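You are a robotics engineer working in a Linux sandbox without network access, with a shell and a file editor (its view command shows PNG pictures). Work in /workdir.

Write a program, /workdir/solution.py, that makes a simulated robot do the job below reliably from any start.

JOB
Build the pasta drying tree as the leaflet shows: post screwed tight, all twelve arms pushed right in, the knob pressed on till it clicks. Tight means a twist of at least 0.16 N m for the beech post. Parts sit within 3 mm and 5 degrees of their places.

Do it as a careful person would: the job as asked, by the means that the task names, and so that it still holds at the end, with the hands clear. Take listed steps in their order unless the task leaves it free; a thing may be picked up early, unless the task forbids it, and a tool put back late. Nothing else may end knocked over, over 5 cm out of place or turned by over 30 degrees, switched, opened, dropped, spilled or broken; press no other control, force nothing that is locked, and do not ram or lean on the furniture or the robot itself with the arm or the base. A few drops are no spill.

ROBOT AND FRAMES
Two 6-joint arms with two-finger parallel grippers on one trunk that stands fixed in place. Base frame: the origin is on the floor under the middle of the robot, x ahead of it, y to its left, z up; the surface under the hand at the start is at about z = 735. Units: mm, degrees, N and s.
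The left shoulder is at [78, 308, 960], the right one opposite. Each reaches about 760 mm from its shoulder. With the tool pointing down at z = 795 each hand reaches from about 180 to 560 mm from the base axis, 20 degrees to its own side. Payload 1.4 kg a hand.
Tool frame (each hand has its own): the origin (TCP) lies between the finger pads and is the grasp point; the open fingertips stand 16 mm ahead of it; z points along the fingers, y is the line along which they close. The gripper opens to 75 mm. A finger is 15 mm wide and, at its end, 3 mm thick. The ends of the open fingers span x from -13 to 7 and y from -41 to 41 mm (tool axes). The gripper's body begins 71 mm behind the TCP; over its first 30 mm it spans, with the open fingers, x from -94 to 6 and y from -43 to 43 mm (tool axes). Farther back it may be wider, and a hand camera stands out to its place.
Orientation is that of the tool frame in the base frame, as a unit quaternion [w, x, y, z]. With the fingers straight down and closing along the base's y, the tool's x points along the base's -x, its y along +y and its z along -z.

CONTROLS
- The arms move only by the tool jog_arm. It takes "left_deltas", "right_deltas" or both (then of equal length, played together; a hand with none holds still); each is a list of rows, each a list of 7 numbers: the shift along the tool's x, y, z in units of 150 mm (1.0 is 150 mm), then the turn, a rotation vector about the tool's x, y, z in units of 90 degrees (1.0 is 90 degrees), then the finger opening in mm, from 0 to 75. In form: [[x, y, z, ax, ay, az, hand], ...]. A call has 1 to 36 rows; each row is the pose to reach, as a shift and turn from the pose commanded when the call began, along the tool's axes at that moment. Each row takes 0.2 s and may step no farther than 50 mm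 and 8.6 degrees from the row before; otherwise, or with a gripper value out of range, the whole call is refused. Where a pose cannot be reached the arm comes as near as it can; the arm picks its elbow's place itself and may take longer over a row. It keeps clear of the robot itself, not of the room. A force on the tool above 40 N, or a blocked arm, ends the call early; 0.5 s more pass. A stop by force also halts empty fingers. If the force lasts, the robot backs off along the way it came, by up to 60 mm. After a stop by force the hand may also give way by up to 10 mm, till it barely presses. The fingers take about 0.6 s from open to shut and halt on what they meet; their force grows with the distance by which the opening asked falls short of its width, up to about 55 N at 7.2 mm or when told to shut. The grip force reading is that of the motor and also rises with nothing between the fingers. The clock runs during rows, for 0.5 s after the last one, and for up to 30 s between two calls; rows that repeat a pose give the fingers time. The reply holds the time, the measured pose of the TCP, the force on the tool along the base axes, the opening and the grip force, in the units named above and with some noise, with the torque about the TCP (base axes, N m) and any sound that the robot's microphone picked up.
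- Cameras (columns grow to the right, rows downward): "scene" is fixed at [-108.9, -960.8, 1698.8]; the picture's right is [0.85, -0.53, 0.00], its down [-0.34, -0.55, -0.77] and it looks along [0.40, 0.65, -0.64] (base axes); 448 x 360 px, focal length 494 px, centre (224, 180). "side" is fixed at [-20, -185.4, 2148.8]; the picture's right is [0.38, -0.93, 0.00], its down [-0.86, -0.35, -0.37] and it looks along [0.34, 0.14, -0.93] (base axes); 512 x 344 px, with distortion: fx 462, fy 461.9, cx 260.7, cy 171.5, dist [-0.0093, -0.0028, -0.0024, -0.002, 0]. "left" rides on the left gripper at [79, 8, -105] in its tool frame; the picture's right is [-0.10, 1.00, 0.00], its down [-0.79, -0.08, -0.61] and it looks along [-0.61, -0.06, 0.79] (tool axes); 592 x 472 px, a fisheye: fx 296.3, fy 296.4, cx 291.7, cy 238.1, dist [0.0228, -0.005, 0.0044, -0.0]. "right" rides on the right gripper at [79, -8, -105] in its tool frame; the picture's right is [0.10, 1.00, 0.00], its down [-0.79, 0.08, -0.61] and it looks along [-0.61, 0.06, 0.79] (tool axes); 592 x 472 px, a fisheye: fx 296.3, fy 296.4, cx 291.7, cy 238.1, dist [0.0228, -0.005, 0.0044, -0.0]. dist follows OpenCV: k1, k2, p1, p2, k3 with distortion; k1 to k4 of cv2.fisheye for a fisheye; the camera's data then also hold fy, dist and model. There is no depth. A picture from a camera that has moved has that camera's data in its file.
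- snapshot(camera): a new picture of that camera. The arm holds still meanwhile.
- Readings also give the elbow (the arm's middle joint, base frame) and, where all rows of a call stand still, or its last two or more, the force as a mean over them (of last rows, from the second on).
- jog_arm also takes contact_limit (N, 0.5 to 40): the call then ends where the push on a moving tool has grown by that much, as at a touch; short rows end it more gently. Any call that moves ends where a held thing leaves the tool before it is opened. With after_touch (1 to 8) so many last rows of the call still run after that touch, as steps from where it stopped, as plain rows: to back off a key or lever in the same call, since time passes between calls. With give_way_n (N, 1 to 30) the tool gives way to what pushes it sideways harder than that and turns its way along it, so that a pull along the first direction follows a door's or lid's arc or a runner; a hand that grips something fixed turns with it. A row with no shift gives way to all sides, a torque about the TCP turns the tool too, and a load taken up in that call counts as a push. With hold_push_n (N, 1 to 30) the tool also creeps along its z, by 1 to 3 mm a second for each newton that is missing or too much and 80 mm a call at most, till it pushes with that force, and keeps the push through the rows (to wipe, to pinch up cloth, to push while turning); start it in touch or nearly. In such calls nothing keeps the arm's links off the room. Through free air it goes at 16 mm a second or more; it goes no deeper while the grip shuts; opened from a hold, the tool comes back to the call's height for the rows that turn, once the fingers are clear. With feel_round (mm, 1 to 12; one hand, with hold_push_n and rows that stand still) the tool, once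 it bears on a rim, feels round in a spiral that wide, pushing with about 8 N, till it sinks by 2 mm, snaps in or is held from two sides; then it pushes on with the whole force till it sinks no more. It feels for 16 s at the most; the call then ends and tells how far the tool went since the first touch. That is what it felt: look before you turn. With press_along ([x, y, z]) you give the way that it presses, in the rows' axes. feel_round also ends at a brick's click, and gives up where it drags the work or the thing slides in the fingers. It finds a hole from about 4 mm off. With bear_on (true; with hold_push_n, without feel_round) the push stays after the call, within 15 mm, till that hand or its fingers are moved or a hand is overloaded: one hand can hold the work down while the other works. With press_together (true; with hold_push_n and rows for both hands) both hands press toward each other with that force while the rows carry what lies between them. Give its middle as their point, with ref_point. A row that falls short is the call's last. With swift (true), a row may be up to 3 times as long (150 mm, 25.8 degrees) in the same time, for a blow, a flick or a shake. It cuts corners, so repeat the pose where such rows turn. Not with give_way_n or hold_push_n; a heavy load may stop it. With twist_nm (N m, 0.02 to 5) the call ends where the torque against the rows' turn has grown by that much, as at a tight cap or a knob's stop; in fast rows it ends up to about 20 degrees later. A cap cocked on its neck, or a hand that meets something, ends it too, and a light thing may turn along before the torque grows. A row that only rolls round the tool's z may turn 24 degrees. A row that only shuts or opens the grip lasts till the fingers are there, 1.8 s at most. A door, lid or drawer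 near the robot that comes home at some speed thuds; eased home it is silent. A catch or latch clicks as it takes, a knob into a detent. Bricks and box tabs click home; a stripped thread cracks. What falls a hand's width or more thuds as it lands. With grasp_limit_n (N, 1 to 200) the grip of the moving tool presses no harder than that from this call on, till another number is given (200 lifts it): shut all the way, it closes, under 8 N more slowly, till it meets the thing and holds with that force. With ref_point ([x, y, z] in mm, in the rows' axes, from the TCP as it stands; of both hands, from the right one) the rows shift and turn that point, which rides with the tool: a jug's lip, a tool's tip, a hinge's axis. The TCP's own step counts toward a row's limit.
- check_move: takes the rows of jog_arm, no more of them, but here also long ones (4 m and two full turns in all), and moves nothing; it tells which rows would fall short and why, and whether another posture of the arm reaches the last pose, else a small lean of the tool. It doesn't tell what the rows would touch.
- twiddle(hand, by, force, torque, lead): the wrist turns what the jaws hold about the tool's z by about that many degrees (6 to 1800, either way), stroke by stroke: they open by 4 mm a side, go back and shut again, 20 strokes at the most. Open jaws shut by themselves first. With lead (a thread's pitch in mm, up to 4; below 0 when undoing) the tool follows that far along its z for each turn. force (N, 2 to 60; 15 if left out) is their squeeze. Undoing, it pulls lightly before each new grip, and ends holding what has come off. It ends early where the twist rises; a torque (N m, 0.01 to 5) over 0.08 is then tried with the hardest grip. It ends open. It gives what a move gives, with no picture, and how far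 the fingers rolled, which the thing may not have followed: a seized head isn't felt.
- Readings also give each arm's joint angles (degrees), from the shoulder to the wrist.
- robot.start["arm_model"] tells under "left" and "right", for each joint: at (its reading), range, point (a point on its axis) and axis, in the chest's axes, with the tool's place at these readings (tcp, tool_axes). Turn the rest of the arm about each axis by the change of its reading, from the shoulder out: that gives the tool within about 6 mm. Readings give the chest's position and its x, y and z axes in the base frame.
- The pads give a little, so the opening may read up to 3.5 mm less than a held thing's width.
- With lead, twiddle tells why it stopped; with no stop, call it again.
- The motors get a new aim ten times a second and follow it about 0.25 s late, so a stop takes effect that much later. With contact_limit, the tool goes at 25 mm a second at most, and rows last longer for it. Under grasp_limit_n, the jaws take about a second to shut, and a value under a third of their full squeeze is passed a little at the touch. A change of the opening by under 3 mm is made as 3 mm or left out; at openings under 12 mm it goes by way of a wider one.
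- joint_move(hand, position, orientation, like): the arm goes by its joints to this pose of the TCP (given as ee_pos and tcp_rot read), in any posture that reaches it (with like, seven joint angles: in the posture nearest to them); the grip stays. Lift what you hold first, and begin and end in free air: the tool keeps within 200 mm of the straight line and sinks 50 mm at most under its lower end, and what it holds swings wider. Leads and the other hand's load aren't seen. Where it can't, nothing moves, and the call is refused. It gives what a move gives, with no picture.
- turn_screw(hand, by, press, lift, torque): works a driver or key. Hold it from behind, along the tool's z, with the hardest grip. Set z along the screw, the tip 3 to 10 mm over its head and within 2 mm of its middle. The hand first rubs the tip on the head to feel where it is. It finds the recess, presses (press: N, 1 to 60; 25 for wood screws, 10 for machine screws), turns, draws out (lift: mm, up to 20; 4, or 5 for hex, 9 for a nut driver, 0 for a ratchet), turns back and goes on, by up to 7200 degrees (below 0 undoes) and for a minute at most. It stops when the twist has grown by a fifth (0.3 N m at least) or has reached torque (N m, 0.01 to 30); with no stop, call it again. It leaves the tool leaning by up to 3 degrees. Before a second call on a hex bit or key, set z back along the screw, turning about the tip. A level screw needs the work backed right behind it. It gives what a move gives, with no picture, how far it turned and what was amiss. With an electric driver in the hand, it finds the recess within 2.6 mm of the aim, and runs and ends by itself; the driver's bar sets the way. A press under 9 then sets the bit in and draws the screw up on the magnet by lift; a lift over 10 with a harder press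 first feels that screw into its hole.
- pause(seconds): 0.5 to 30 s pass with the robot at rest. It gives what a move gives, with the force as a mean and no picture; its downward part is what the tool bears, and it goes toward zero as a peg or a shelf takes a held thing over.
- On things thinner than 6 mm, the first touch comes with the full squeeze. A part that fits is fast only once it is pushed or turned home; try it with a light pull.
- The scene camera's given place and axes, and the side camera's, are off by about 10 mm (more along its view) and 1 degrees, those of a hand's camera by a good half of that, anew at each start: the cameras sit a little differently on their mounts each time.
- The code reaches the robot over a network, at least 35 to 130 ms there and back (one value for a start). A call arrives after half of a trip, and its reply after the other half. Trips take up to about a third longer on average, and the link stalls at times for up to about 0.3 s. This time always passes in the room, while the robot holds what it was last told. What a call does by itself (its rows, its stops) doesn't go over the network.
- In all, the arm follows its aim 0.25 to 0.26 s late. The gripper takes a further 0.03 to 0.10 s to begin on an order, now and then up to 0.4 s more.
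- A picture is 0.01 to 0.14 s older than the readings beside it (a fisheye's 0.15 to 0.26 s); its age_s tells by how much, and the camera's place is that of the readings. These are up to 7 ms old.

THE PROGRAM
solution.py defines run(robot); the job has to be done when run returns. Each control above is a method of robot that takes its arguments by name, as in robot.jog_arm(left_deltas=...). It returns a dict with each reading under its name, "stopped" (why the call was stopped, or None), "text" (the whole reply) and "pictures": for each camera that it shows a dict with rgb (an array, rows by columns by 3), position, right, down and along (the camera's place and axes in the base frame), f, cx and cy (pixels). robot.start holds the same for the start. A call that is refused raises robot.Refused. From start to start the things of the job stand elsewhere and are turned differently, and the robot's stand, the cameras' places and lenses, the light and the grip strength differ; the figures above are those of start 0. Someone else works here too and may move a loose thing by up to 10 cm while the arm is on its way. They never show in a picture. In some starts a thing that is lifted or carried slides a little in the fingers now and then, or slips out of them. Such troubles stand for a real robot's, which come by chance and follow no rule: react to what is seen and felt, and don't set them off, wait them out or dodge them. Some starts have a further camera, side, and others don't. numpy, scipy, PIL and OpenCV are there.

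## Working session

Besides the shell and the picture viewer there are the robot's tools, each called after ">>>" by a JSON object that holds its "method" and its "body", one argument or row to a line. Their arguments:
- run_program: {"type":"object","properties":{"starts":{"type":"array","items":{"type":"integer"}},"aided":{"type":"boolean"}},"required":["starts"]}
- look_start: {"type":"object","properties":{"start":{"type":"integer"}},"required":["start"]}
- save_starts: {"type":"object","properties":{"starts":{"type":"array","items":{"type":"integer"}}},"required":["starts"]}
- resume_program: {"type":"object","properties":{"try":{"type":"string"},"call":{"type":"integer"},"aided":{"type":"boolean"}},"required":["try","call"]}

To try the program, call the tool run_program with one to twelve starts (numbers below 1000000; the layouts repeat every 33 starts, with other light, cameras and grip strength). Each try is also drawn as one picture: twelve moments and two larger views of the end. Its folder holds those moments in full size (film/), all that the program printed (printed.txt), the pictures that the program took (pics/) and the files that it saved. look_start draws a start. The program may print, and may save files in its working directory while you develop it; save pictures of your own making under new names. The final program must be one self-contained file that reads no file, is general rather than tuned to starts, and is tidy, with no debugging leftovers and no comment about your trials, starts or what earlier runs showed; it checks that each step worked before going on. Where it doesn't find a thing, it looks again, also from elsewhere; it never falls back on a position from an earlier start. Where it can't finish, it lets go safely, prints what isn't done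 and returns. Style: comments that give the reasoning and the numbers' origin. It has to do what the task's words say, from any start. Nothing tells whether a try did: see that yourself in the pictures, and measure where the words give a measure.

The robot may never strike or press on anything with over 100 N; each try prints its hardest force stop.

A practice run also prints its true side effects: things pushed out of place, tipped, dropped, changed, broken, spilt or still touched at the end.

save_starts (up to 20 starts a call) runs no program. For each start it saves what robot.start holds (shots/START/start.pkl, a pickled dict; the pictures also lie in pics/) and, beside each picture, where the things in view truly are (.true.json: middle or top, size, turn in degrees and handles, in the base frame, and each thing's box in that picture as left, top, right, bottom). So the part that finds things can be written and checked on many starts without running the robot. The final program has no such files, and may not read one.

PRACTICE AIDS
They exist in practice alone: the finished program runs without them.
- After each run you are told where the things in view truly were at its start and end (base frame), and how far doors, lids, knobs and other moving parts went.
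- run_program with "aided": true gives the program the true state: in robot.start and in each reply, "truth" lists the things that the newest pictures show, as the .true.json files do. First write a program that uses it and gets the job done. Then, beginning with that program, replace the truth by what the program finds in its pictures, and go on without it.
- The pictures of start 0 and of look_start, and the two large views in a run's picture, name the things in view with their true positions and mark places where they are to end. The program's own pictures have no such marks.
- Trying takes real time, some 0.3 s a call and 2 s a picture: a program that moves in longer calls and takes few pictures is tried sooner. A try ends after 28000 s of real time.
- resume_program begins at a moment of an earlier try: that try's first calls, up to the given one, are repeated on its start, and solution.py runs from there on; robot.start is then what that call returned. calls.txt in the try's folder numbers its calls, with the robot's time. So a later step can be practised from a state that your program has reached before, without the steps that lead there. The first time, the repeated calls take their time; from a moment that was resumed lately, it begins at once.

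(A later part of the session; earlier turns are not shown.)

```bash
cd /workdir && sed -n 1,400p src/p2_vision.py
```

```text
# ---------------------------------------------------------------- shapes

Solid = namedtuple("Solid", "colour a b r")     # a cylinder from a to b, or a ball where a == b


def upright(colour, low, high, r):
    return Solid(colour, low * Z, high * Z, r)


def hole_frame(level, half):
    """In the post's frame: origin on the post's axis, z out of the hole, x down the post."""
    return along(heading(HOLE_TURN * level + 180 * half), HOLE_Z[level] * Z, -Z)


FOOT = [upright("marble", 0, FOOT_RIM, FOOT_R)]
POST = [upright("wood", 0, POST_H, POST_R), upright("wood", POST_H, POST_H + SPIGOT_H, SPIGOT_R)]
DOWEL = [upright("wood", 0, DOWEL_L, DOWEL_R)]
KNOB = [upright("red", 0, COLLAR_H, COLLAR_R), upright("red", BALL_Z, BALL_Z, BALL_R)]
RACK = [Solid("wood", np.array([-DOWEL_L / 2, y, 0]), np.array([DOWEL_L / 2, y, 0]), DOWEL_R)
        for y in RACK_PITCH * (np.arange(6) - 2.5)]
RACK_RAILS = [Solid(None, np.array([x, -112, -7]), np.array([x, 112, -7]), 7) for x in (-50, 50)]
STUD = [upright(None, FOOT_H, FOOT_H + STUD_H, STUD_R)]
TREE = POST + [upright("marble", -FOOT_H, FOOT_RIM - FOOT_H, FOOT_R)]   # in the post's frame
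HOLES = [(level, half) for level in range(6) for half in (0, 1)]

# Outline of the open +y finger in the tool frame, as the hand camera sees it: inner edge, outer edge.
FINGER_EDGES = (
    np.array([[4.0, 37.4, 16.2], [-5.3, 37.5, 16.4], [-10.6, 37.6, 10.8], [-18.5, 37.6, 1.7],
              [-36.5, 38.8, -18.6], [-55.3, 40.1, -39.4]]),
    np.array([[6.0, 40.6, 13.7], [6.0, 41.8, 6.6], [6.0, 43.2, -1.6], [6.3, 44.8, -11.1],
              [6.5, 47.2, -17.6], [6.8, 52.9, -32.0], [7.0, 58.0, -44.9]]))
FINGER_TIP = np.array([6.1, 38.8, 15.9])

# Points of an outline: where they are, the way the outline runs, the way off the thing, its colour.
Outline = namedtuple("Outline", "points tangents normals colours")
COLOURS = ("wood", "marble", "red", "dark")


def stretch(colour, points, tangents, normals, keep=slice(None)):
    full = [np.broadcast_to(v, points.shape)[keep] for v in (points, tangents, normals)]
    return Outline(*full, np.full(len(full[0]), COLOURS.index(colour)))


def solid_outline(solid, eye):
    """The outline of a solid seen from eye, with a point about every 4 pixels."""
    colour, a, b, r = solid
    step = to_segment(eye, a, b) / 75
    turn = np.linspace(0, 360, int(np.clip(2 * np.pi * r / step, 14, 90)), endpoint=False)
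    length, sight = norm(b - a), eye - a
    if length == 0:
        ring = heading(turn) @ along(sight)[:3, :3].T
        k = r / norm(sight)
        normals = k * unit(sight) + np.sqrt(1 - k * k) * ring
        return [stretch(colour, a + r * normals, np.cross(ring, sight), normals)]
    axis, found = (b - a) / length, []
    ring = heading(turn) @ along(axis)[:3, :3].T
    for end, outward in ((a, -axis), (b, axis)):
        sight = unit(eye - end - r * ring)
        face, side = sight @ outward, dot(sight, ring)
        on_outline = (face * side < 0) & (abs(side) > 0.25 * np.sqrt(1 - face ** 2))
        rim = end + r * ring - BEVEL * np.where((abs(side) > abs(face))[:, None], ring, outward)
        found.append(stretch(colour, rim, np.cross(axis, ring), ring + outward, on_outline))
    across = eye - a - axis * dot(eye - a, axis)
    k = r / norm(across)
    if k < 0.9:
        run = np.linspace(3, length - 3, int(np.clip(length / step, 2, 30)))[:, None] * axis
        for side in (1, -1):
            normal = k * unit(across) + side * np.sqrt(1 - k * k) * np.cross(axis, unit(across))
            found.append(stretch(colour, a + run + r * normal, axis, normal))
    return found


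def hole_outline(hole, eye):
    """The mouth of a hole in the post's round side, where it faces the eye."""
    down, side, out = hole_frame(*hole)[:3, :3].T
    c, s = heading(np.arange(0, 360, 22.5))[:, :2].T[..., None]
    facing = DOWEL_R * s * side + np.sqrt(POST_R ** 2 - (DOWEL_R * s) ** 2) * out
    points = HOLE_Z[hole[0]] * Z + DOWEL_R * c * down + facing
    return stretch("wood", points, c * side - s * down, -c * down - s * side,
                   dot(unit(facing), unit(eye - points)) > 0.4)


def finger_outline():
    found = []
    for mirror in ([1, 1, 1], [1, -1, 1]):
        for edge, way in zip(FINGER_EDGES, (-Y, Y)):
            run = np.diff(edge * mirror, axis=0)
            found += [stretch("dark", edge[:-1] * mirror + t * run, run, way * mirror)
                      for t in (0.17, 0.5, 0.83)]
        found.append(stretch("dark", np.tile(FINGER_TIP * mirror, (3, 1)), Y, X + Z))
    return found


def hidden(eye, points, solids, grow):
    """Which points lie behind or inside one of the solids, grown by so many mm."""
    if not solids:
        return np.zeros(len(points), bool)
    a, b, r = (np.array([s[i] for s in solids]) for i in (1, 2, 3))
    axis, length, start, ray = unit(b - a), norm(b - a), eye - a, points - eye
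    start_along, ray_along = dot(start, axis), ray @ axis.T + 1e-9
    A = dot(ray, ray)[:, None] - ray_along ** 2 + 1e-9
    B = ray @ start.T - ray_along * start_along
    root = B * B - A * (dot(start, start) - start_along ** 2 - (r + grow) ** 2)
    half = np.sqrt(np.maximum(root, 0))
    ends = np.where(length > 0, grow, 1.0)
    t0, t1 = (-ends - start_along) / ray_along, (length + ends - start_along) / ray_along
    enter = np.maximum(np.maximum((-B - half) / A, np.minimum(t0, t1)), 0)
    leave = np.minimum(np.minimum((-B + half) / A, np.maximum(t0, t1)), 1)
    return (leave > enter).any(1)


class Thing:
    """A rigid part. Its pose is in the base frame, or in the tool frame of the arm that holds it."""

    def __init__(self, name, solids, slot=None, frame_=(), width=0.0, weight=0.0):
        self.name, self.solids, self.slot = name, list(solids), slot
        self.width, self.weight = width, weight     # mm where it is gripped, and kg
        self.frame = list(frame_)               # solids to keep clear of, which pictures are not fitted to
        self.pose, self.holder, self.holes = None, None, []
        self.fast = False                       # whether it stays where it is when it is let go
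        self.freedom = np.ones(6)               # how it moves when it is disturbed

    def world(self):
        return self.holder.tool() @ self.pose if self.holder else self.pose

    def solids_at(self, pose, frames=False):
        return [Solid(s.colour, carry(pose, s.a), carry(pose, s.b), s.r)
                for s in self.solids + self.frame * frames]

    def outline(self, pose, eye, others=()):
        """The visible outline in the base frame; without solids the thing is the open fingers."""
        local = carry(inv(pose), eye)
        found = [part for s in self.solids for part in solid_outline(s, local)]
        found += [hole_outline(hole, local) for hole in self.holes]
        points, tangents, normals, colours = map(np.concatenate, zip(*(found or finger_outline())))
        keep = ~hidden(local, points, self.solids, -BEVEL)
        points = carry(pose, points)
        keep &= ~hidden(eye, points, others, 0.5)
        R = pose[:3, :3].T
        return Outline(points[keep], unit(tangents[keep]) @ R, unit(normals[keep]) @ R, colours[keep])


# ---------------------------------------------------------------- pictures

def sample(image, uv):
    uv = np.asarray(uv, np.float32)
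    if uv.size == 0:
        return np.zeros(uv.shape[:-1] + image.shape[2:], np.float32)
    values = cv2.remap(image, uv.reshape(len(uv), -1, 2), None, cv2.INTER_LINEAR)
    return values.reshape(uv.shape[:-1] + image.shape[2:])


class View:
    """One picture of a hand camera, with maps of how much each pixel looks like each material."""

    def __init__(self, arm, picture):
        self.arm, self.rgb = arm, np.asarray(picture["rgb"], np.float32)
        self.focal = np.array([picture["f"], picture["fy"]])
        self.centre, self.dist = np.array([picture["cx"], picture["cy"]]), picture["dist"]
        axes = np.column_stack([picture[k] for k in ("right", "down", "along")])
        self.q = arm.heed(frame(axes, picture["position"]) @ inv(arm.mount))
        self.classify()

    def classify(self):
        """Colours are taken relative to the table's green, which cancels cast and exposure."""
        r, g, b = cv2.split(np.log(cv2.GaussianBlur(self.rgb, (0, 0), 0.6) + 4))
        red, blue = r - g, b - g
        if self.arm.green is None:
            table = ((red + blue < -0.28) & (red < -0.04) & (blue < 0)) & (g > 3.5)
            self.arm.green = np.median([red[table], blue[table], g[table]], axis=1)
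        red, blue = red - self.arm.green[0], blue - self.arm.green[1]
        self.table = (ramp(abs(red + 0.02), 0.15, 0.11) * ramp(abs(blue), 0.13, 0.09)).astype(np.float32)
        sure = (abs(red) < 0.05) & (abs(blue) < 0.04)
        light = g - (np.median(g[sure]) if sure.mean() > 0.03 else self.arm.green[2])
        # Against the green, (red, blue) is (0.23, 0.13) for anything grey, (0.45, -0.15) for beech,
        # beyond (0.55, -0.2) and darker for the racks, and (1.3, 0) for the knob.
        grey = ramp(red - blue, 0.36, 0.26) * ramp(red + blue, 0.14, 0.24)
        wood = (ramp(red - blue, 0.3, 0.42) * ramp(red, 0.16, 0.26) * ramp(red, 0.85, 0.72)
                * ramp(light - 2.5 * (red - 0.5), -0.35, -0.1))
        self.maps = np.dstack([wood, grey * ramp(light, -0.7, -0.4), ramp(red + 0.5 * blue, 0.62, 0.8),
                               ramp(light, -0.1, -0.5)]).astype(np.float32)
        self.soft = cv2.GaussianBlur(self.maps, (0, 0), 2)
        self.light = light.astype(np.float32)
        # Left out: the black grippers, and the picture's border and dark corners.
        rows, columns = np.indices(g.shape)
        blind = (grey > 0.3) & (light < -0.3) | (light < -1.6)
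        blind = cv2.morphologyEx(blind.astype(np.uint8), cv2.MORPH_OPEN, np.ones((5, 5)))
        blind |= np.hypot(columns - self.centre[0], rows - self.centre[1]) > 1.08 * self.focal[0]
        self.clear = 1 - cv2.dilate(blind, np.ones((5, 5)), borderValue=1).astype(np.float32)

    def camera(self):
        return self.arm.camera(self.q)

    def project(self, camera, points):
        """Pixels of points in the base frame, by OpenCV's fisheye model."""
        local = (points - place(camera)) @ camera[:3, :3]
        off = norm(local[..., :2]) + 1e-9
        t = np.minimum(np.arctan2(off, local[..., 2]), 1.5)
        bent = t * np.polyval(list(self.dist[::-1]) + [1], t * t)
        return self.centre + self.focal * local[..., :2] * (bent / off)[..., None]

    def trace(self, camera, outline):
        """An outline's pixels, and its normals in the picture."""
        uv = self.project(camera, outline.points)
        run = unit(self.project(camera, outline.points + 0.1 * outline.tangents) - uv)
        normals = run[:, ::-1] * [1, -1]
        off = self.project(camera, outline.points + 0.1 * outline.normals) - uv
        return uv, normals * np.sign(dot(off, normals))[:, None]

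    def share(self, maps, uv, colours):
        """How much each pixel is of its point's colour; uv has one row for each point."""
        return sample(maps, uv)[np.arange(len(uv)), ..., colours]

    def edges(self, uv, normals, colours, reach):
        """How far along each normal the colour ends, to a fraction of a pixel, and whether it does."""
        steps = np.arange(-reach - 3, reach + 3.1, 0.5)
        line = uv[:, None] + steps[:, None] * normals[:, None]
        profile = cv2.GaussianBlur(sample(self.rgb, line), (7, 1), 1.2)
        slope = norm(profile[:, 2:] - profile[:, :-2])
        inside, light = self.share(self.maps, line, colours), sample(self.light, line)
        before, peak, after = slope[:, 3:-5], slope[:, 4:-4], slope[:, 5:-3]
        # Beech also ends at a step to something darker, the fingers at one to something lighter.
        drop = (light[:, :-10] - light[:, 10:]) * np.array([1, 0, 0, -1])[colours][:, None]
        ends = (inside[:, :-10] > 0.4) & ((inside[:, 10:] < 0.4) | (drop > 0.35))
        score = peak * (ends & (peak >= before) & (peak >= after) & (peak > 5))
        best = (score * np.exp(-0.5 * (steps[5:-5] / reach) ** 2)).argmax(1)
        a, b, c, found = (v[np.arange(len(uv)), best] for v in (before, peak, after, score))
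        return steps[5:-5][best] + 0.25 * (a - c) / np.minimum(a - 2 * b + c, -1e-6), found > 0

    def likeness(self, thing, pose):
        """Summed over the outline: the thing's colour just inside, less that just outside."""
        camera = self.camera()
        outline = thing.outline(pose, place(camera))
        uv, normals = self.trace(camera, outline)
        inner, outer = (self.share(self.soft, uv + k * normals, outline.colours) for k in (-2.5, 2.5))
        return (sample(self.clear, uv) * (inner - outer - 0.2)).sum()


# ---------------------------------------------------------------- estimation

# An arm's errors. Means and spreads are those found by fitting this model to pictures of the racks.
OFFSET, WANDER, SAG, BASE, MOUNT, BIAS = (slice(a, b) for a, b in
                                          ((0, 6), (6, 12), (12, 17), (17, 23), (23, 29), (29, 30)))
ERRORS = 30
WANDER_SPREAD = np.array([0.1, 0.08, 0.1, 0.15, 0.2, 0.2])
WANDER_RANGE = 40.0                             # joint travel over which the wander is forgotten
ERROR_MEAN = np.r_[0, 0.3, 0.1, np.zeros(9), 0.03, 0.03, 0.5, 0.9, -0.6, 0, 0, 0, 0, -1, np.zeros(8)]
ERROR_SPREAD = np.r_[0.7, 0.7, 0.6, 2.6, 1.8, 3.0,          # joint offsets
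                     WANDER_SPREAD,                         # what changes from posture to posture
                     0.03, 0.04, 0.2, 0.3, 0.5,             # sag of joints 2 to 6 per N m
                     20, 20, 20, 0.15, 0.3, 0.1,            # the shoulder's shift and tilt
                     3.5, 3.5, 7.0, 0.35, 0.35, 0.35,       # the camera's on its mount
                     0.3]                                   # pixels by which blur moves an edge
TRUE_AT = np.array([430.0, 300, 820])           # pointing down here, a hand's place reads true to 1 mm
GEAR_PLAY = np.array([0.09, 0.02, 0.0, 0.01, 0.03, 0.04])
PICTURE_SPREAD = np.array([0.15, 0.15, 0.15, 0.05, 0.05, 0.05, 0.12])   # anew with each picture
SURPRISE = 30.0                                 # squared deviations beyond which a fit is doubted
EDGE_SPREAD, EDGE_COUNT = 0.35, 40              # pixels; neighbours err alike, so few count in full


def lever(axes, points, centre):
    """Twists at centre (one a column) for a degree about each axis through its point."""
    return np.vstack([np.cross(axes, centre - points).T * RAD, axes.T])


def mover(pose, centre):
    """Twists at centre for shifts along, and turns about, the axes of a pose."""
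    axes = pose[:3, :3]
    return np.hstack([np.vstack([axes, np.zeros((3, 3))]), lever(axes.T, place(pose), centre)])


class Arm:
    """One arm: what it reads, what it was told, and where it truly is."""

    def __init__(self, name, slot):
        self.name, self.slot, self.side = name, slot, 1 if name == "left" else -1
        # The camera's nominal place on the tool, from the task text.
        mirror = np.array([1, self.side, 1])
        self.mount = along([-0.609, -0.0596, 0.791] * mirror, [79.1, 7.8, -104.5] * mirror,
                           [-0.0973, 0.9953, 0] * mirror * self.side)
        self.error, self.green, self.seen_at = ERROR_MEAN.copy(), None, np.zeros(6)
        self.read = self.q = self.told = self.force = self.torque = None
        self.width = self.grip = 75.0
        self.load = 0.0

    def heed(self, pose):
        """Takes a reading of the tool's pose. The links trail the motors by the gears' play."""
        self.read = joints_for(self.side, pose)
        self.q = np.clip(self.read if self.q is None else self.q, self.read - GEAR_PLAY, self.read + GEAR_PLAY)
        return self.q

    def memory(self, q):
        return np.exp(-norm(q - self.seen_at) / WANDER_RANGE)

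    def bend(self, q):
        """True joint angles less the read ones."""
        sag = np.r_[0, self.error[SAG]] * weight_torques(*chain(self.side, q), self.load)
        return self.error[OFFSET] + self.memory(q) * self.error[WANDER] + sag

    def base(self):
        shift, tilt = self.error[BASE].reshape(2, 3)
        return shifted(swung(frame(), SHOULDER * [1, self.side, 1], tilt), shift)

    def tool(self, q=None):
        q = self.q if q is None else q
        return self.base() @ chain(self.side, q + self.bend(q))[0]

    def camera(self, q=None):
        return self.tool(q) @ self.mount @ nudged(frame(), self.error[MOUNT])

    def reading_for(self, T):
        """The joint readings at which the tool truly is at T."""
        q = joints_for(self.side, inv(self.base()) @ T)
        return q - self.bend(q - self.bend(q))

    def rough_reading_for(self, T):
        """The same for many poses at once, without the sag."""
        return joints_for(self.side, inv(self.base()) @ T) - self.error[OFFSET]

    def influence(self, q, centre):
        """The tool's twist at centre for a unit of each error."""
        tool, points, axes = chain(self.side, q + self.bend(q))
        joints = lever(axes @ self.base()[:3, :3].T, carry(self.base(), points), centre)
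        S = np.zeros((6, ERRORS))
        S[:, OFFSET] = S[:, WANDER] = joints
        S[:, SAG] = (joints * weight_torques(tool, points, axes, self.load))[:, 1:]
        S[:, BASE] = mover(frame(p=SHOULDER * [1, self.side, 1]), centre)
        return S


class Tracker:
    """The Kalman filter over the arms' errors and the things' poses."""

    def __init__(self):
        self.arms = [Arm("left", 0), Arm("right", ERRORS)]
        self.things = []
        self.P = np.diag(np.tile(ERROR_SPREAD, 2) ** 2)
        self.random = np.random.default_rng(0)
        for arm in self.arms:
            at = TRUE_AT * [1, arm.side, 1]
            q, S = joints_for(arm.side, frame(TOOL_DOWN, at)), np.zeros((3, 2 * ERRORS))
            S[:, arm.slot:arm.slot + ERRORS] = arm.influence(q, at)[:3]
            S[:, arm.slot:arm.slot + ERRORS][:, WANDER] = 0
            gain = self.P @ S.T @ np.linalg.inv(S @ self.P @ S.T + np.eye(3))
            self.P -= gain @ S @ self.P
            self.correct(gain @ (at - place(arm.tool(q))))

    def add(self, name, solids, frame_=(), **sizes):
        thing = Thing(name, solids, len(self.P), frame_, **sizes)
        self.things.append(thing)
        self.P = np.pad(self.P, (0, 6))
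        return thing

    def put(self, thing, pose, spread, holder=None):
        """Gives a thing a new pose; spread is that of its shifts and turns in the base frame."""
        rows = slice(thing.slot, thing.slot + 6)
        self.P[rows] = self.P[:, rows] = 0
        thing.pose, thing.holder = (inv(holder.tool()) @ pose if holder else pose), holder
        thing.freedom = np.asarray(spread) / max(spread)
        self.loosen(thing, spread)

    def loosen(self, thing, spread, axes=np.eye(3)):
        """Allows for the thing having moved by about so much, along and about these axes."""
        if thing.holder:
            axes = thing.holder.tool()[:3, :3].T @ axes
        M = np.kron(np.eye(2), axes) * spread
        self.P[thing.slot:thing.slot + 6, thing.slot:thing.slot + 6] += M @ M.T

    def tie(self, thing, view):
        """A thing found in one picture shares that picture's errors in place and azimuth."""
        rows = slice(thing.slot, thing.slot + 6)
        S = self.influence(view, thing, place(thing.pose))[:6] * np.array([[1, 1, 0, 0, 0, 1]]).T
        S[:, rows] = 0
        F = np.eye(len(self.P))
        F[rows] -= S
        self.P = F @ self.P @ F.T

    def solids(self, without=(), frames=False):
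        return [s for t in self.things if t.pose is not None and t not in without
                for s in t.solids_at(t.world(), frames)]

    def drift(self, arm, q):
        """What a picture told about the wander fades as the joints move on."""
        kept = 0.97 * arm.memory(q)
        rows = arm.slot + np.arange(ERRORS)[WANDER]
        arm.error[WANDER] *= kept
        self.P[rows] *= kept
        self.P[:, rows] *= kept
        self.P[rows, rows] += (1 - kept ** 2) * WANDER_SPREAD ** 2
        arm.seen_at = q

    def influence(self, view, thing, centre):
        """How the states move a thing against the camera (six rows) and its edges (the seventh)."""
        arm, S = view.arm, np.zeros((7, len(self.P)))
        own = S[:, arm.slot:arm.slot + ERRORS]
        own[:6] -= arm.influence(view.q, centre)
        own[:6, MOUNT] -= mover(view.camera(), centre)
        own[6, BIAS] = thing.slot is not None
```

```bash
cd /workdir && sed -n 400,662p src/p2_vision.py; cat src/dev_head.py src/dev_tail.py build.py sub.py lg.sh hs.sh
```

```text
        own[6, BIAS] = thing.slot is not None
        axes = np.eye(3)
        if thing.holder:
            q = view.q if thing.holder is arm else thing.holder.q
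            S[:6, thing.holder.slot:thing.holder.slot + ERRORS] += thing.holder.influence(q, centre)
            axes = thing.holder.tool(q)[:3, :3]
        if thing.slot is not None:
            S[:6, thing.slot:thing.slot + 6] = np.kron(np.eye(2), axes)
        return S

    @staticmethod
    def pixel_moves(view, camera, points, centre):
        """How each point's pixel moves with a twist at centre: points x 2 x 6."""
        uv = view.project(camera, points)
        by_shift = np.stack([view.project(camera, points + 0.1 * e) - uv for e in (X, Y, Z)], -1) / 0.1
        return np.concatenate([by_shift, np.cross((points - centre)[:, None], by_shift) * RAD], -1)

    def search(self, view, camera, outline, centre, C):
        """Among twists drawn from the covariance C, the one that lays the outline best on its colour."""
        uv, normals = view.trace(camera, outline)
        J = self.pixel_moves(view, camera, outline.points, centre)
        root, best = np.linalg.cholesky(C), np.zeros(6)
        pixels = np.sqrt(np.median(((J @ root) ** 2).sum((1, 2))))
        scale = 1.4
        while scale * pixels > 1.5:
            draws = best + scale * self.random.normal(size=(500, 6)) * (np.arange(500) > 0)[:, None]
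            moved = uv[:, None] + np.swapaxes(J @ root @ draws.T, 1, 2)
            inner, outer = (view.share(view.soft, moved + k * normals[:, None], outline.colours)
                            for k in (-3, 3))
            best = draws[((inner - outer).mean(0) - 0.004 * dot(draws, draws)).argmax()]
            scale *= 0.45
        return root @ best

    def see(self, view, thing, least=0.5, doubt=True):
        """Fits a thing's outline to a picture and learns from it if at least that share fits.

        Returns the share that fits, or None where too little of the thing is in view.
        """
        arm, camera = view.arm, view.camera()
        pose = arm.tool(view.q) @ thing.pose if thing.holder is arm else thing.world()
        centre, eye = place(pose), place(camera)
        if thing.solids and max(s.r for s in thing.solids) * view.focal[0] < 3.3 * norm(centre - eye):
            return None
        others = self.solids(without=[thing]) if thing.solids else []
        S = self.influence(view, thing, centre)
        C = S @ self.P @ S.T + np.diag(PICTURE_SPREAD ** 2 + np.r_[[norm(centre - eye) / 1000] * 3, 0, 0, 0, 0] ** 2)
        bias = arm.error[BIAS][0] if thing.solids else 0
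        change = np.zeros(7)
        for reach in (None, 4, 3, 2, 2):
            outline = thing.outline(nudged(pose, change), eye, others)
            uv, normals = view.trace(camera, outline)
            shown = sample(view.clear, uv - (2 if thing.solids else -5) * normals) > 0.9
            if thing.solids:
                shown &= sample(view.clear, uv + normals) > 0.9
            if shown.sum() < 14:
                return None
            outline, uv, normals = Outline(*(v[shown] for v in outline)), uv[shown], normals[shown]
            if reach is None:
                change[:6] = self.search(view, camera, outline, centre, C[:6, :6])
                continue
            offsets, found = view.edges(uv, normals, outline.colours, reach)
            moves = self.pixel_moves(view, camera, outline.points, centre + change[:3])
            J = np.c_[np.einsum("ni,nij->nj", normals, moves), np.ones(len(uv))]
            wanted = offsets - bias + J[:, :6] @ change[:6]
            for tolerance in (reach / 2, reach / 4, reach / 4):
                weights = found / (1 + ((wanted - J @ change) / tolerance) ** 2)
                weights *= min(1, EDGE_COUNT / (found.sum() + 1)) / EDGE_SPREAD ** 2
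                H = J.T @ (J * weights[:, None])
                damp = np.linalg.inv(np.eye(7) + H @ C)
                pull = damp @ J.T @ (weights * wanted)
                change = C @ pull
        fits = found & (abs(wanted - J @ change) < 1)
        blended = (view.share(view.maps, uv + 2.5 * normals, outline.colours) > 0.4) & ~found
        blended &= view.share(view.maps, uv - 2.5 * normals, outline.colours) > 0.4
        share = fits.sum() / max(14, len(uv) - 0.7 * blended.sum())
        dbg_see(view, thing, uv, fits, share, change, pull @ change, wanted - J @ change)  #D
        if pull @ change > SURPRISE:
            # Rather than bend the arms' model to it, suppose that the thing has moved.
            if not (doubt and thing.solids and share > 0.6):
                return 0.0
            self.loosen(thing, thing.freedom * (1 + norm(change[:3]) + norm(change[3:6])))
            return self.see(view, thing, least, doubt=False)
        if share >= least and fits.sum() >= 10:
            K = self.P @ S.T
            self.P -= K @ damp @ H @ K.T
            self.P = (self.P + self.P.T) / 2
            self.correct(K @ pull)
        return share

    def correct(self, change):
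        for arm in self.arms:
            arm.error += change[arm.slot:arm.slot + ERRORS]
        for thing in self.things:
            if thing.pose is not None:
                thing.pose = nudged(thing.pose, change[thing.slot:thing.slot + 6])

    def see_fingers(self, view):
        """The open fingers show how the camera sits on its mount."""
        fingers = Thing("fingers", [])
        fingers.pose, fingers.holder = frame(), view.arm
        return self.see(view, fingers)


# ---------------------------------------------------------------- finding things

CELL = 3.0                                      # the maps from above cover what the arms can reach
GRID = np.stack(np.meshgrid(np.arange(120, 780, CELL), np.arange(-690, 690, CELL), [0.0],
                            indexing="ij"), -1)[:, :, 0]


def from_above(views, height, known=()):
    """Maps of the colours, and of bare table, on a level plane, as seen past the known solids."""
    total, weight = 0, 1e-3
    for view in views:
        camera = view.camera()
        uv = view.project(camera, GRID + height * Z)
        slant = unit(place(camera) - GRID - height * Z)[..., 2]
        w = sample(view.clear, uv) * np.maximum(slant, 0) ** 2
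        w *= ~hidden(place(camera), (GRID + height * Z).reshape(-1, 3), known, 2.5).reshape(w.shape)
        total = total + w[..., None] * np.dstack([sample(view.maps, uv), sample(view.table, uv)])
        weight = weight + w
    return dict(zip(COLOURS + ("table",), np.moveaxis(np.float32(total / weight[..., None]), -1, 0)))


def patch(radius):
    """Offsets of the cells of a square patch."""
    steps = CELL * np.arange(-round(radius / CELL), round(radius / CELL) + 1)
    return np.stack(np.meshgrid(steps, steps, [0.0], indexing="ij"), -1)[:, :, 0]


def mean_over(image, mask):
    return cv2.filter2D(np.float32(image), -1, np.float32(mask / mask.sum()),
                        borderType=cv2.BORDER_CONSTANT)


def ring(inner, outer):
    return (norm(patch(outer)) >= inner) & (norm(patch(outer)) <= outer)


def peak(score):
    at = np.unravel_index(score.argmax(), score.shape)
    return score[at], GRID[at]


def find_bars(image, length, radius, offsets=(0,)):
    """Best match of parallel bars with nothing beside them: its score, middle and azimuth."""
    cells, best = patch(np.hypot(length / 2, max(offsets)) + 2 * radius + 8), (-1,)
    for angle in np.arange(-90, 90, 4):
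        lengthwise, across, _ = np.moveaxis(cells @ spin(2, angle), -1, 0)
        off = abs(across[..., None] - np.array(offsets)).min(-1)
        bars = (abs(lengthwise) < length / 2) & (off < radius)
        beside = (abs(lengthwise) < length / 2 + 14) & (off < radius + 14) & ~bars
        kernel = np.float32(bars / bars.sum() - beside / beside.sum())
        score, at = peak(cv2.filter2D(image, -1, kernel, borderType=cv2.BORDER_CONSTANT))
        best = max(best, (score, at, angle), key=lambda found: found[0])
    return best


def covered(solids, margin):
    """The cells under these solids."""
    return np.any([np.zeros(GRID.shape[:2], bool)] + [
        to_segment(GRID, s.a * [1, 1, 0], s.b * [1, 1, 0]) < s.r + margin for s in solids], 0)


def guess_rack(views, side):
    """The rack on one side, from the single picture that shows it best; and that picture."""
    found = []
    for view in views:
        wood = from_above([view], TABLE + RACK_H)["wood"] * (side * GRID[..., 1] > -30)
        found.append(find_bars(wood, DOWEL_L, DOWEL_R, [s.a[1] for s in RACK]) + (view,))
    score, at, angle, view = max(found, key=lambda f: f[0])
    dbg("rack", side, [round(f[0], 2) for f in found], at, angle)  #D
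    return (frame(spin(2, angle), at + (TABLE + RACK_H) * Z) if score > 0.3 else None), view


def guess_foot(views):
    """A white disc with little white round it, which tells it from the leaflet and the floor."""
    maps = from_above(views, TABLE + FOOT_RIM)
    around = ring(FOOT_R + 12, FOOT_R + 30)
    score, at = peak(mean_over(maps["marble"], ring(0, FOOT_R)) - mean_over(maps["marble"], around)
                     + 0.3 * mean_over(maps["table"], around))
    dbg("foot", score, at)  #D
    return [frame(p=at + TABLE * Z)] if score > 0.55 else []


def guess_knob(views):
    """Red on bare table (the leaflet has red on white); it stands or lies any way round."""
    maps = from_above(views, TABLE + BALL_R)
    score, at = peak(mean_over(maps["red"], ring(0, BALL_R))
                     * ramp(mean_over(maps["table"], ring(28, 46)), 0.1, 0.4))
    dbg("knob", score, at)  #D
    if score < 0.3:
        return []
    cells = maps["red"] * (norm(GRID - at) < 35)
    at = (GRID * cells[..., None]).sum((0, 1)) / cells.sum() + TABLE * Z
    sink = (BALL_R - COLLAR_R) / BALL_Z
    ways = [unit(heading(a) + sink * Z) for a in range(0, 360, 20)]
    return ([frame(p=at + step) for step in 2 * patch(3).reshape(-1, 3)]
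            + [along(way, at + COLLAR_R * Z - 22 * way * [1, 1, 0]) for way in ways])


def guess_post(views, known):
    """A thick bar of beech that lies (at times propped up at one end), or stands on its holder."""
    guesses, free = [], ~covered(known, 4)
    score, at, angle = find_bars(from_above(views, TABLE + POST_R + 4)["wood"] * free, POST_H, POST_R)
    dbg("post lying", score, at, angle)  #D
    if score > 0.3:
        for rise in (0, -0.045, 0.045, -0.09, 0.09):
            way = unit(heading(angle) + rise * Z)
            guesses.append(along(way, at + (TABLE + POST_R + abs(rise) * POST_H / 2) * Z - way * POST_H / 2))
    slices = [from_above(views, TABLE + h) for h in (40, 100, 160, 220)]
    score, at = peak(np.mean([mean_over(s["wood"], ring(0, POST_R - 4)) for s in slices], 0) * free)
    dbg("post standing", score, at)  #D
    if score > 0.4:
        guesses.append(frame(p=at + (TABLE + 12) * Z))
    return guesses


def guess_dowel(views, known):
    """A thin bar of beech that no known thing explains: on the table, on a rack, or aslant."""
    score, at, angle, height = max((find_bars(from_above(views, TABLE + h, known)["wood"], DOWEL_L, DOWEL_R) + (h,)
                                    for h in (DOWEL_R, RACK_H + 4)), key=lambda found: found[0])
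    dbg("stray", score, at, angle, height)  #D
    ways = [unit(heading(angle + turn) + rise * Z) for turn in (-3, 0, 3) for rise in np.linspace(-0.24, 0.24, 9)]
    return [along(way, at + (TABLE + h) * Z - way * DOWEL_L / 2 + aside * heading(angle + 90))
            for way in ways for h in (DOWEL_R, 14, RACK_H, 32) for aside in (-3, 0, 3)
            if h - abs(way[2]) * DOWEL_L / 2 > 2 and score > 0.2]


def veins(view, centre):
    """The marble's fine pattern on rings round the post, a column for every 2 degrees; 0 where hidden."""
    points = centre + np.arange(30, 69, 2)[:, None, None] * heading(np.arange(0, 360, 2))
    uv = view.project(view.camera(), points)
    shown = cv2.erode(np.float32(sample(view.soft, uv)[..., 1] > 0.6), np.ones((3, 5)))
    light = sample(view.light, uv) * shown
    around = cv2.blur(light, (15, 5)) / (cv2.blur(shown, (15, 5)) + 1e-6)
    return np.clip(light - around, -0.12, 0.12) * shown


def turn_between(before, after):
    """The angle by which one pattern of veins is turned against another."""
    match = np.fft.irfft((np.fft.rfft(before).conj() * np.fft.rfft(after)).sum(0))
    dbg("veins", wrap(2.0 * match.argmax()), match.max() / np.sqrt((before ** 2).sum() * (after ** 2).sum()), np.sort(match)[-12] / match.max(), match[0] / match.max())  #D
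    return wrap(2.0 * match.argmax())


def turned_to_holes(views, pose, holes, may_flip):
    """The post's pose turned about its axis, or end for end, to put the holes on the dark spots."""
    flip = frame(spin(0, 180), POST_H * Z)
    poses = np.array([pose @ end @ frame(spin(2, angle), slide * Z) for end in (frame(), flip)[:1 + may_flip]
                      for slide in (0, -4, 4) for angle in range(0, 360, 4)])
    ways = np.array([hole_frame(*hole)[:3, 2] for hole in holes])
    mouths = POST_R * ways + HOLE_Z[[level for level, _ in holes]][:, None] * Z
    score = 0
    for view in views:
        camera = view.camera()
        below, middle, above = (view.project(camera, carry(poses, mouths + dz * Z)) for dz in (-11, 0, 11))
        facing = dot(ways @ np.swapaxes(poses[:, :3, :3], 1, 2), unit(place(camera) - carry(poses, mouths)))
        darker = np.minimum(sample(view.light, below), sample(view.light, above)) - sample(view.light, middle)
        wood = np.minimum(sample(view.maps, below), sample(view.maps, above))[..., 0]
        score = score + (ramp(facing, 0.3, 0.6) * wood * (np.clip(darker, 0, 0.6) - 0.1)).sum(1)
    dbg("holes", score.max(), score.reshape(-1, 270).max(1))  #D
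    return poses[score.argmax()], score.max()

# ---- development only ----
DBG = dict(file=None, n=0, draw=None)
np.set_printoptions(precision=2, suppress=True, linewidth=220, legacy='1.25')
def dbg(*a):
    if DBG['file']: print(f"[{DBG['n']}]", *[round(float(x), 2) if isinstance(x, (float, np.floating)) else x for x in a], file=DBG['file'], flush=True)
def dbg_see(view, thing, uv, fits, share, change, maha, res):
    dbg(f'  see {view.arm.name[0]} {thing.name} n={len(uv)} share={share:.2f} m={maha:.0f} res={np.median(abs(res[fits])) if fits.any() else 0:.2f}', change)
    if DBG['draw']: DBG['draw'](view, thing, uv, fits)
def dbg_play(rig, moves, reply, count, options):
    for arm in moves:
        dbg(f'play {arm.name[0]} rows={count} t={reply["time_s"]} at', place(arm.tool()).round(1), 'lag', gap(arm.tool(), arm.tool(arm.told)).round(1), 'F', arm.force, 'w', arm.width, options or '', reply['stopped'] or '', [(k, v) for k, v in reply.items() if not k.startswith(('left_', 'right_', 'chest', 'left j', 'right j')) and k not in ('stopped', 'text', 'time_s', 'pictures', 'truth') and not k.startswith('stop')] or '')
import pickle as _pickle, io as _io, zlib as _zlib, base64 as _b64
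class _Pk(_pickle.Pickler):
    def persistent_id(s, o):
        if isinstance(o, type) and globals().get(o.__name__) is o and o.__module__ == Thing.__module__: return o.__name__
        if o is DBG.get('robot'): return '_robot'
class _Un(_pickle.Unpickler):
    def persistent_load(s, k): return DBG['robot'] if k == '_robot' else globals()[k]
def checkpoint(job, tag):
    b = _io.BytesIO(); _Pk(b).dump(job); open(f'ck_{DBG["n"]}_{tag}.bin', 'wb').write(_zlib.compress(b.getvalue())); dbg('CHECKPOINT', tag)
def restore(data):
    return _Un(_io.BytesIO(_zlib.decompress(data))).load()


# ---- development wrapper ----
import json as _json, time as _time, traceback as _tb
class _Rec:
    def __init__(s, robot):
        s._r = robot; s.Refused = robot.Refused; s.start = robot.start; s.t0 = _time.time()
        s._f = open('calls.jsonl', 'w'); s._w('start', {}, robot.start)
    def _w(s, name, kw, r):
        d = {k: v for k, v in r.items() if k != 'pictures'}
        d['pictures'] = {c: {k: v for k, v in p.items() if k != 'rgb'} for c, p in r.get('pictures', {}).items()}
        s._f.write(_json.dumps(dict(n=DBG['n'], name=name, kw=kw, r=d, real=round(_time.time() - s.t0, 1)), default=lambda o: o.tolist()) + '\n'); s._f.flush()
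        if name == 'snapshot' and r.get('truth'):
            th = r['truth']; th = th['things'] if isinstance(th, dict) else th
            line = ' '.join(t['name'][:5] + str([round(v) for v in (*t['centre'], t['yaw'], t['tilt'])]).replace(' ', '') for t in th if t['name'] in ('marble foot', 'beech post', 'red top knob') or (t['name'] == 'dowel arm' and t['centre'][2] != 757))
            if line != DBG.get('truth'): dbg('TRUTH', line)
            DBG['truth'] = line
    def __getattr__(s, name):
        if name.startswith('__'): raise AttributeError(name)
        def call(**kw):
            DBG['n'] += 1
            try: r = getattr(s._r, name)(**kw)
            except s.Refused as e:
                s._w(name, kw, {'refused': str(e)}); raise
            s._w(name, kw, r); return r
        return call
_run = run
def run(robot):
    DBG['file'] = open('dbg.txt', 'w'); DBG['n'] = globals().get('FIRST_CALL', 0); DBG['robot'] = rec = _Rec(robot)
    try:
        job = restore(_b64.b64decode(STATE)) if 'STATE' in globals() else None
        if 'experiment' in globals(): experiment(job or Job(rec))
        elif job: job.finish()
        else: _run(rec)
    except Exception:
        dbg(_tb.format_exc()); print(_tb.format_exc()[-500:])
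"""build.py [final] [exp=file.py] [ck=path.bin] [out=path]"""
import sys,re,base64,glob
a=dict(x.split('=') if '=' in x else (x,1) for x in sys.argv[1:])
P=[open(f).read() for f in sorted(glob.glob('/workdir/src/p[0-9]_*.py'))]
if 'final' in a:
    s=''.join(l for l in ''.join(P).splitlines(True) if not l.rstrip().endswith('#D'))
else:
    s=P[0]+open('/workdir/src/dev_head.py').read()+''.join(P[1:])
    if 'exp' in a: s+='\n'+open(a['exp']).read()
    if 'ck' in a:
        f=glob.glob(a['ck'])[0]; n=int(f.split('ck_')[-1].split('_')[0]); s+=f'\nSTATE="{base64.b64encode(open(f,"rb").read()).decode()}"\nFIRST_CALL={n}\n'; print(f,n)
    s+=open('/workdir/src/dev_tail.py').read()
compile(s,'solution.py','exec'); open(a.get('out','/workdir/solution.py'),'w').write(s)
def sub(f,a,b,n=1):
    f='/workdir/src/'+{1:'p1_base',2:'p2_vision',3:'p3_motion',4:'p4_job',5:'p5_post',6:'p6_arms'}[f]+'.py' if isinstance(f,int) else f
    s=open(f).read(); assert s.count(a)==n,(f,a,s.count(a))
    open(f,'w').write(s.replace(a,b))
#!/bin/bash
# lg.sh rundir from to [regex to exclude]
grep -E "^\[" /workdir/runs/$1/dbg.txt | awk -v a=$2 -v b=$3 '{ if (match($0,/^\[[0-9]+\]/)) n=substr($0,2,RLENGTH-2)+0; if (n>=a && n<=b) print }' | grep -vE "${4:-^XXX}" | sed -E 's/ +/ /g; s/\[ /[/g; s/ \]/]/g; s/array//g; s/dowel arm/d/g' | sed -E "s/\[?\('stop[^)]*\)\]?,?//g" | cut -c1-${W:-210}
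#!/bin/bash
cd /workdir; ./hh.sh ${EXP:-h1.py} ${@:-$(seq 0 32)} > /tmp/all.txt 2>&1
python3 - <<'E'
import re,collections
D=collections.defaultdict(dict)
for l in open('/tmp/all.txt'):
    m=re.match(r'\[(\d+)\] (WARN \w+|route short by) (\S+)(.*)',l)
    if m:
        k=m[2].split()[-1] if 'WARN' in m[2] else 'route'; v=float(m[3]); w=re.findall(r"'(\w+)'",m[4]); 
        if k not in D[int(m[1])] or v<D[int(m[1])][k][0]: D[int(m[1])][k]=(round(v),'/'.join(w[1:]))
    m=re.match(r'(\d+) (FAIL.*|robot s .*)',l)
    if m: D[int(m[1])][m[2][:4]]=m[2].replace('robot s ','').replace('Mishap','')[:130]
    if 'Error' in l: print(l)
for s in sorted(D):
    if len(D[s])>1: print(s,*[f'{k}{v}' if isinstance(v,tuple) else v for k,v in D[s].items()])
print('times',[int(D[s]['robo'].split()[0]) for s in sorted(D) if 'robo' in D[s]])
E
```

```bash
cd /workdir && ls runs | tail -8; ls runs/013_start3 | head -30; W=200 ./lg.sh 013_start3 100 135 "  see|viewpoint"
```

```text
012_start3
012_start6
013_start0
013_start11
013_start14
013_start3
013_start6
013_start9
calls.jsonl
calls.txt
ck_113_mounted.bin
dbg.txt
film
film.png
pics
printed.txt
solution.py
[100] play l rows=11 t=142.6 at [410.2 9.8 866.4] lag [3.1 7.2 5.8 0.1 -1.5 1.9] F [-1.6 3. -2.2] w 43.2 
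[101] TRUTH marbl[416,18,752,-117,0] beech[413,12,913,27,4] red t[502,-239,757,130,0]
[102] play r rows=12 t=145.7 at [440.2 -72. 845.] lag [1.2 2.3 2.9 0.5 -0.5 0.2] F [0.9 0.1 1.5] w 75.0 
[103] post off [11.29 9.1 -5.83 0.99 -3.66 0.03]
[104] play l rows=13 t=148.9 at [411.9 17.1 862.] lag [5.8 7.2 5.4 0.2 -1.6 1.9] F [0.4 -1.9 -1.3] w 43.2 
[105] play r rows=18 t=153.3 at [364.5 -70.9 817.1] lag [1.8 -1. 5.5 0.3 -0.4 -0.7] F [1.3 0.9 0.3] w 75.0 
[106] TRUTH marbl[416,18,752,-117,0] beech[413,19,907,28,1] red t[502,-239,757,130,0]
[106] post off [3.76 -0.29 -6.31 0.37 -0.36 -0.]
[107] play l rows=4 t=154.7 at [414.5 16.9 856.] lag [6.3 7. 4.9 0.1 -1.3 1.8] F [-2.1 2.5 -2.] w 43.2 
[108] TRUTH marbl[416,18,752,-117,0] beech[416,18,902,28,0] red t[502,-239,757,130,0]
[108] post off [0.26 -0.1 -0.45 -0.09 0.29 0.]
[109] play r rows=16 t=158.6 at [281.5 -316.8 1048.6] lag [-1.3 -3.7 4. -0.3 -0.3 -0.1] F [-1.7 -0.6 -1.5] w 75.0 
[110] play l rows=36 t=166.4 at [416.6 22.1 845.3] lag [-0.4 11.8 -10.9 2.2 2.3 1.6] F [-3.8 -0.1 5.8] w 43.2 
[111] play l rows=13 t=169.6 at [419.6 22.3 845.5] lag [6.6 9.8 -8. 2.2 0.7 3.2] F [-4.4 2.7 3.1] w 43.2 
[112] play l rows=5 t=171.1 at [417. 17.7 847.8] lag [5.2 -1.6 13.4 -2.8 -2.4 -1.1] F [-6.4 4.8 -3.8] w 43.2 
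[112] rise 2.34
[113] play l rows=2 t=172.1 at [415.7 17.9 846.2] lag [3.8 4.4 -0.8 0.3 0. 1.4] F [-1.2 4. 4.] w 43.2 
[113] CHECKPOINT mounted
[114] play l rows=19 t=176.4 at [410.3 7.4 846.] lag [2.1 5.3 -0.7 0.2 0.5 1.3] F [-0.6 2.4 0.4] w 72.2 
[115] play r rows=12 t=179.4 at [443.5 -99.2 873.9] lag [2.2 2.5 5.4 0.5 -0.3 0.3] F [-1.1 -0.4 1.1] w 75.0 
[116] TRUTH marbl[413,15,752,-114,0] beech[413,15,892,-84,0] red t[502,-239,757,130,0]
[117] play l rows=22 t=185.6 at [422.9 17.1 844.4] lag [-8.2 2.6 0.1 -1. 1.2 -1.9] F [1.7 2.7 1.] w 43.6 {'grasp_limit_n': 30.0} 
[117] twist [-0.12 0.31 0.05]
[118] play l rows=17 t=189.5 at [419.8 8. 846.4] lag [1.4 5.6 -1. 0.2 0.3 1.2] F [-1. 3.4 0.7] w 72.5 
[119] TRUTH marbl[425,13,752,-126,0] beech[425,13,891,169,0] red t[502,-239,757,130,0]
[119] veins -10.0 0.86 0.09 -0.31
[120] play l rows=22 t=195.6 at [434. 14. 846.2] lag [-8.4 3.3 -1.7 -0.7 1.7 -1.8] F [2. 1.8 2.] w 43.6 {'grasp_limit_n': 30.0} 
[120] twist [-0.12 0.35 0.05]
[121] play l rows=17 t=199.7 at [431.7 4.5 846.6] lag [1.4 5.5 -1.1 0.3 0.2 1.5] F [-0.3 3.7 0.9] w 72.4 
[122] TRUTH marbl[436,10,752,-138,0] beech[436,10,891,63,0] red t[502,-239,757,130,0]
[122] veins -12.0 0.86 0.1 -0.31
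[123] play l rows=21 t=205.7 at [447. 11.7 846.6] lag [-10.3 2.7 -1.9 -0.7 1.9 -1.8] F [3. 1.4 1.7] w 43.3 {'grasp_limit_n': 30.0} 
[123] twist [-0.18 0.37 0.18]
[124] play l rows=17 t=209.7 at [445.3 1.5 846.1] lag [1.2 6.3 -0.5 0.3 0.1 2.8] F [-1. 2.2 0.2] w 72.3 
[125] TRUTH marbl[450,8,752,-152,0] beech[450,8,890,-45,0] red t[502,-239,757,130,0]
[125] veins -14.0 0.85 0.1 -0.26
[126] play l rows=21 t=215.8 at [461.6 7.8 846.9] lag [-10.5 4.3 -2.3 -0.6 2.2 0.1] F [4.9 3.7 4.6] w 43.3 {'grasp_limit_n': 30.0} 
[126] twist [0.01 0.45 0.03]
[127] play l rows=17 t=219.8 at [459.6 -3.1 846.1] lag [1.7 6.7 -0.5 0.1 0.1 5.1] F [-2.1 2.8 1.3] w 72.3 
[128] TRUTH marbl[466,4,752,-169,0] beech[466,4,889,-154,0] red t[502,-239,757,130,0]
[128] veins -16.0 0.84 0.09 -0.03
[129] play l rows=21 t=224.7 at [480.1 3. 844.9] lag [-13.7 5.1 -0.2 -1.2 3.4 2.2] F [1.6 0.4 2.3] w 43.4 {'grasp_limit_n': 30.0} 
[129] twist [-0.04 0.27 0.13]
[130] play l rows=17 t=228.6 at [479.4 -8.1 846.4] lag [2.2 7.7 -0.8 0.3 0.1 7.8] F [-2.6 2.7 0.9] w 72.4 
[131] TRUTH marbl[485,-4,752,169,0] beech[485,-4,888,99,0] red t[502,-239,757,130,0]
[131] veins -20.0 0.78 0.11 0.03
[132] play l rows=21 t=229.5 at [479.8 -8.9 846.8] lag [-0.5 -0.6 -0.2 -0. -0. -0.1] F [-0.5 2.4 0.3] w 72.4 {'grasp_limit_n': 30.0} [('left hand out of reach, approached as far as the arm can', 'row 
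[132] twist [-0.04 -0.04 -0.04]
[132] MISHAP in finish
```

```bash
cd /workdir && for s in 0 6 9 11 14; do echo "== $s"; awk '/CHECKPOINT mounted/{f=1} /CHECKPOINT level0/{f=0} f' runs/013_start$s/dbg.txt | grep -E "TRUTH|veins" | sed -E 's/red t.*//; s/marbl//; s/beech//; s/TRUTH//' | awk '/veins/{printf " v%s |", $3; next}{printf "%s", $2}' | cut -c1-600; echo; done; for s in 0 3 6 9 11 14; do echo "== $s"; cat runs/013_start$s/printed.txt | head -5; done
```

```text
== 0
[389,-13,752,160,0][384,-13,752,155,0] v-4.0 |[374,-13,752,148,0] v-8.0 |[369,-13,752,143,0] v-4.0 |[363,-13,752,139,0] v-4.0 |[357,-13,752,134,0] v-4.0 |[352,-12,752,130,0] v-4.0 |[344,-10,752,122,0] v-8.0 |[337,-9,752,117,0] v-6.0 |[330,-7,752,109,0] v-6.0 |[336,5,752,63,0] v-44.0 |

== 6

== 9
[426,-52,752,-24,0][426,-61,752,-17,0] v4.0 |[425,-67,752,-13,0] v2.0 |[424,-72,752,-9,0] v2.0 |[423,-77,752,-5,0] v2.0 |[422,-82,752,-2,0] v2.0 |[422,-86,752,1,0] v2.0 |[421,-89,752,3,0] v2.0 |[420,-91,752,5,0] v2.0 |[420,-93,752,6,0] v0.0 |[409,-75,752,-19,0] v-16.0 |[419,-60,752,-69,0] v-36.0 |[430,-41,752,-118,0] v2.0 |[428,-43,752,-139,0] v-14.0 |[423,-42,752,-153,0] v-8.0 |[421,-41,752,-163,0] v-6.0 |[419,-40,752,-170,0] v-4.0 |[418,-40,752,-172,0] v0.0 |

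== 11
[407,28,752,-139,0][407,28,752,-139,0] v0.0 |[407,28,752,-139,0] v0.0 |[407,29,752,-140,0] v0.0 |[407,29,752,-140,0] v0.0 |[407,29,752,-140,0] v0.0 |[407,29,752,-140,0] v0.0 |[407,29,752,-140,0] v0.0 |[406,30,752,-141,0] v-2.0 |[404,33,752,-146,0] v-4.0 |[395,34,752,-179,0] v-32.0 |[381,33,752,140,0] v-38.0 |[377,36,752,111,0] v-28.0 |[381,40,752,83,0] v-28.0 |[382,37,752,71,0] v-12.0 |[382,36,752,64,0] v-6.0 |

== 14
[393,40,752,33,0][393,40,752,33,0] v0.0 |[393,40,752,33,0] v0.0 |[393,40,752,33,0] v0.0 |[393,39,752,33,0] v0.0 |[393,39,752,33,0] v0.0 |[393,39,752,32,0] v0.0 |[392,39,752,32,0] v0.0 |[389,39,752,29,0] v-2.0 |[388,42,752,23,0] v-4.0 |[398,56,752,-34,0] v-40.0 |[395,56,752,-39,0] v-4.0 |[393,57,752,-45,0] v-4.0 |[391,57,752,-51,0] v-4.0 |

== 0
Trouble: a hand met something on its way to a grasp.
Trouble: the tree was not found.
Trouble: the tree was not found.
== 3
Trouble: the right hand missed the knob.
Trouble: the foot did not slide to its place.
Trouble: the left hand missed the post.
== 6
Trouble: the knob is not where it was.
Trouble: an arm was stopped on its way.
Trouble: an arm was stopped on its way.
== 9
Trouble: the foot slipped out of the right hand.
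Trouble: the tree got out of place.
Trouble: the tree is not where it was.
== 11
Trouble: the foot did not slide to its place.
Trouble: a hand met something on its way to a grasp.
Trouble: no way to move the dowel.
== 14
Trouble: the knob slipped out of the right hand.
Trouble: the left hand missed the dowel.
Trouble: the tree is not where it was.
```

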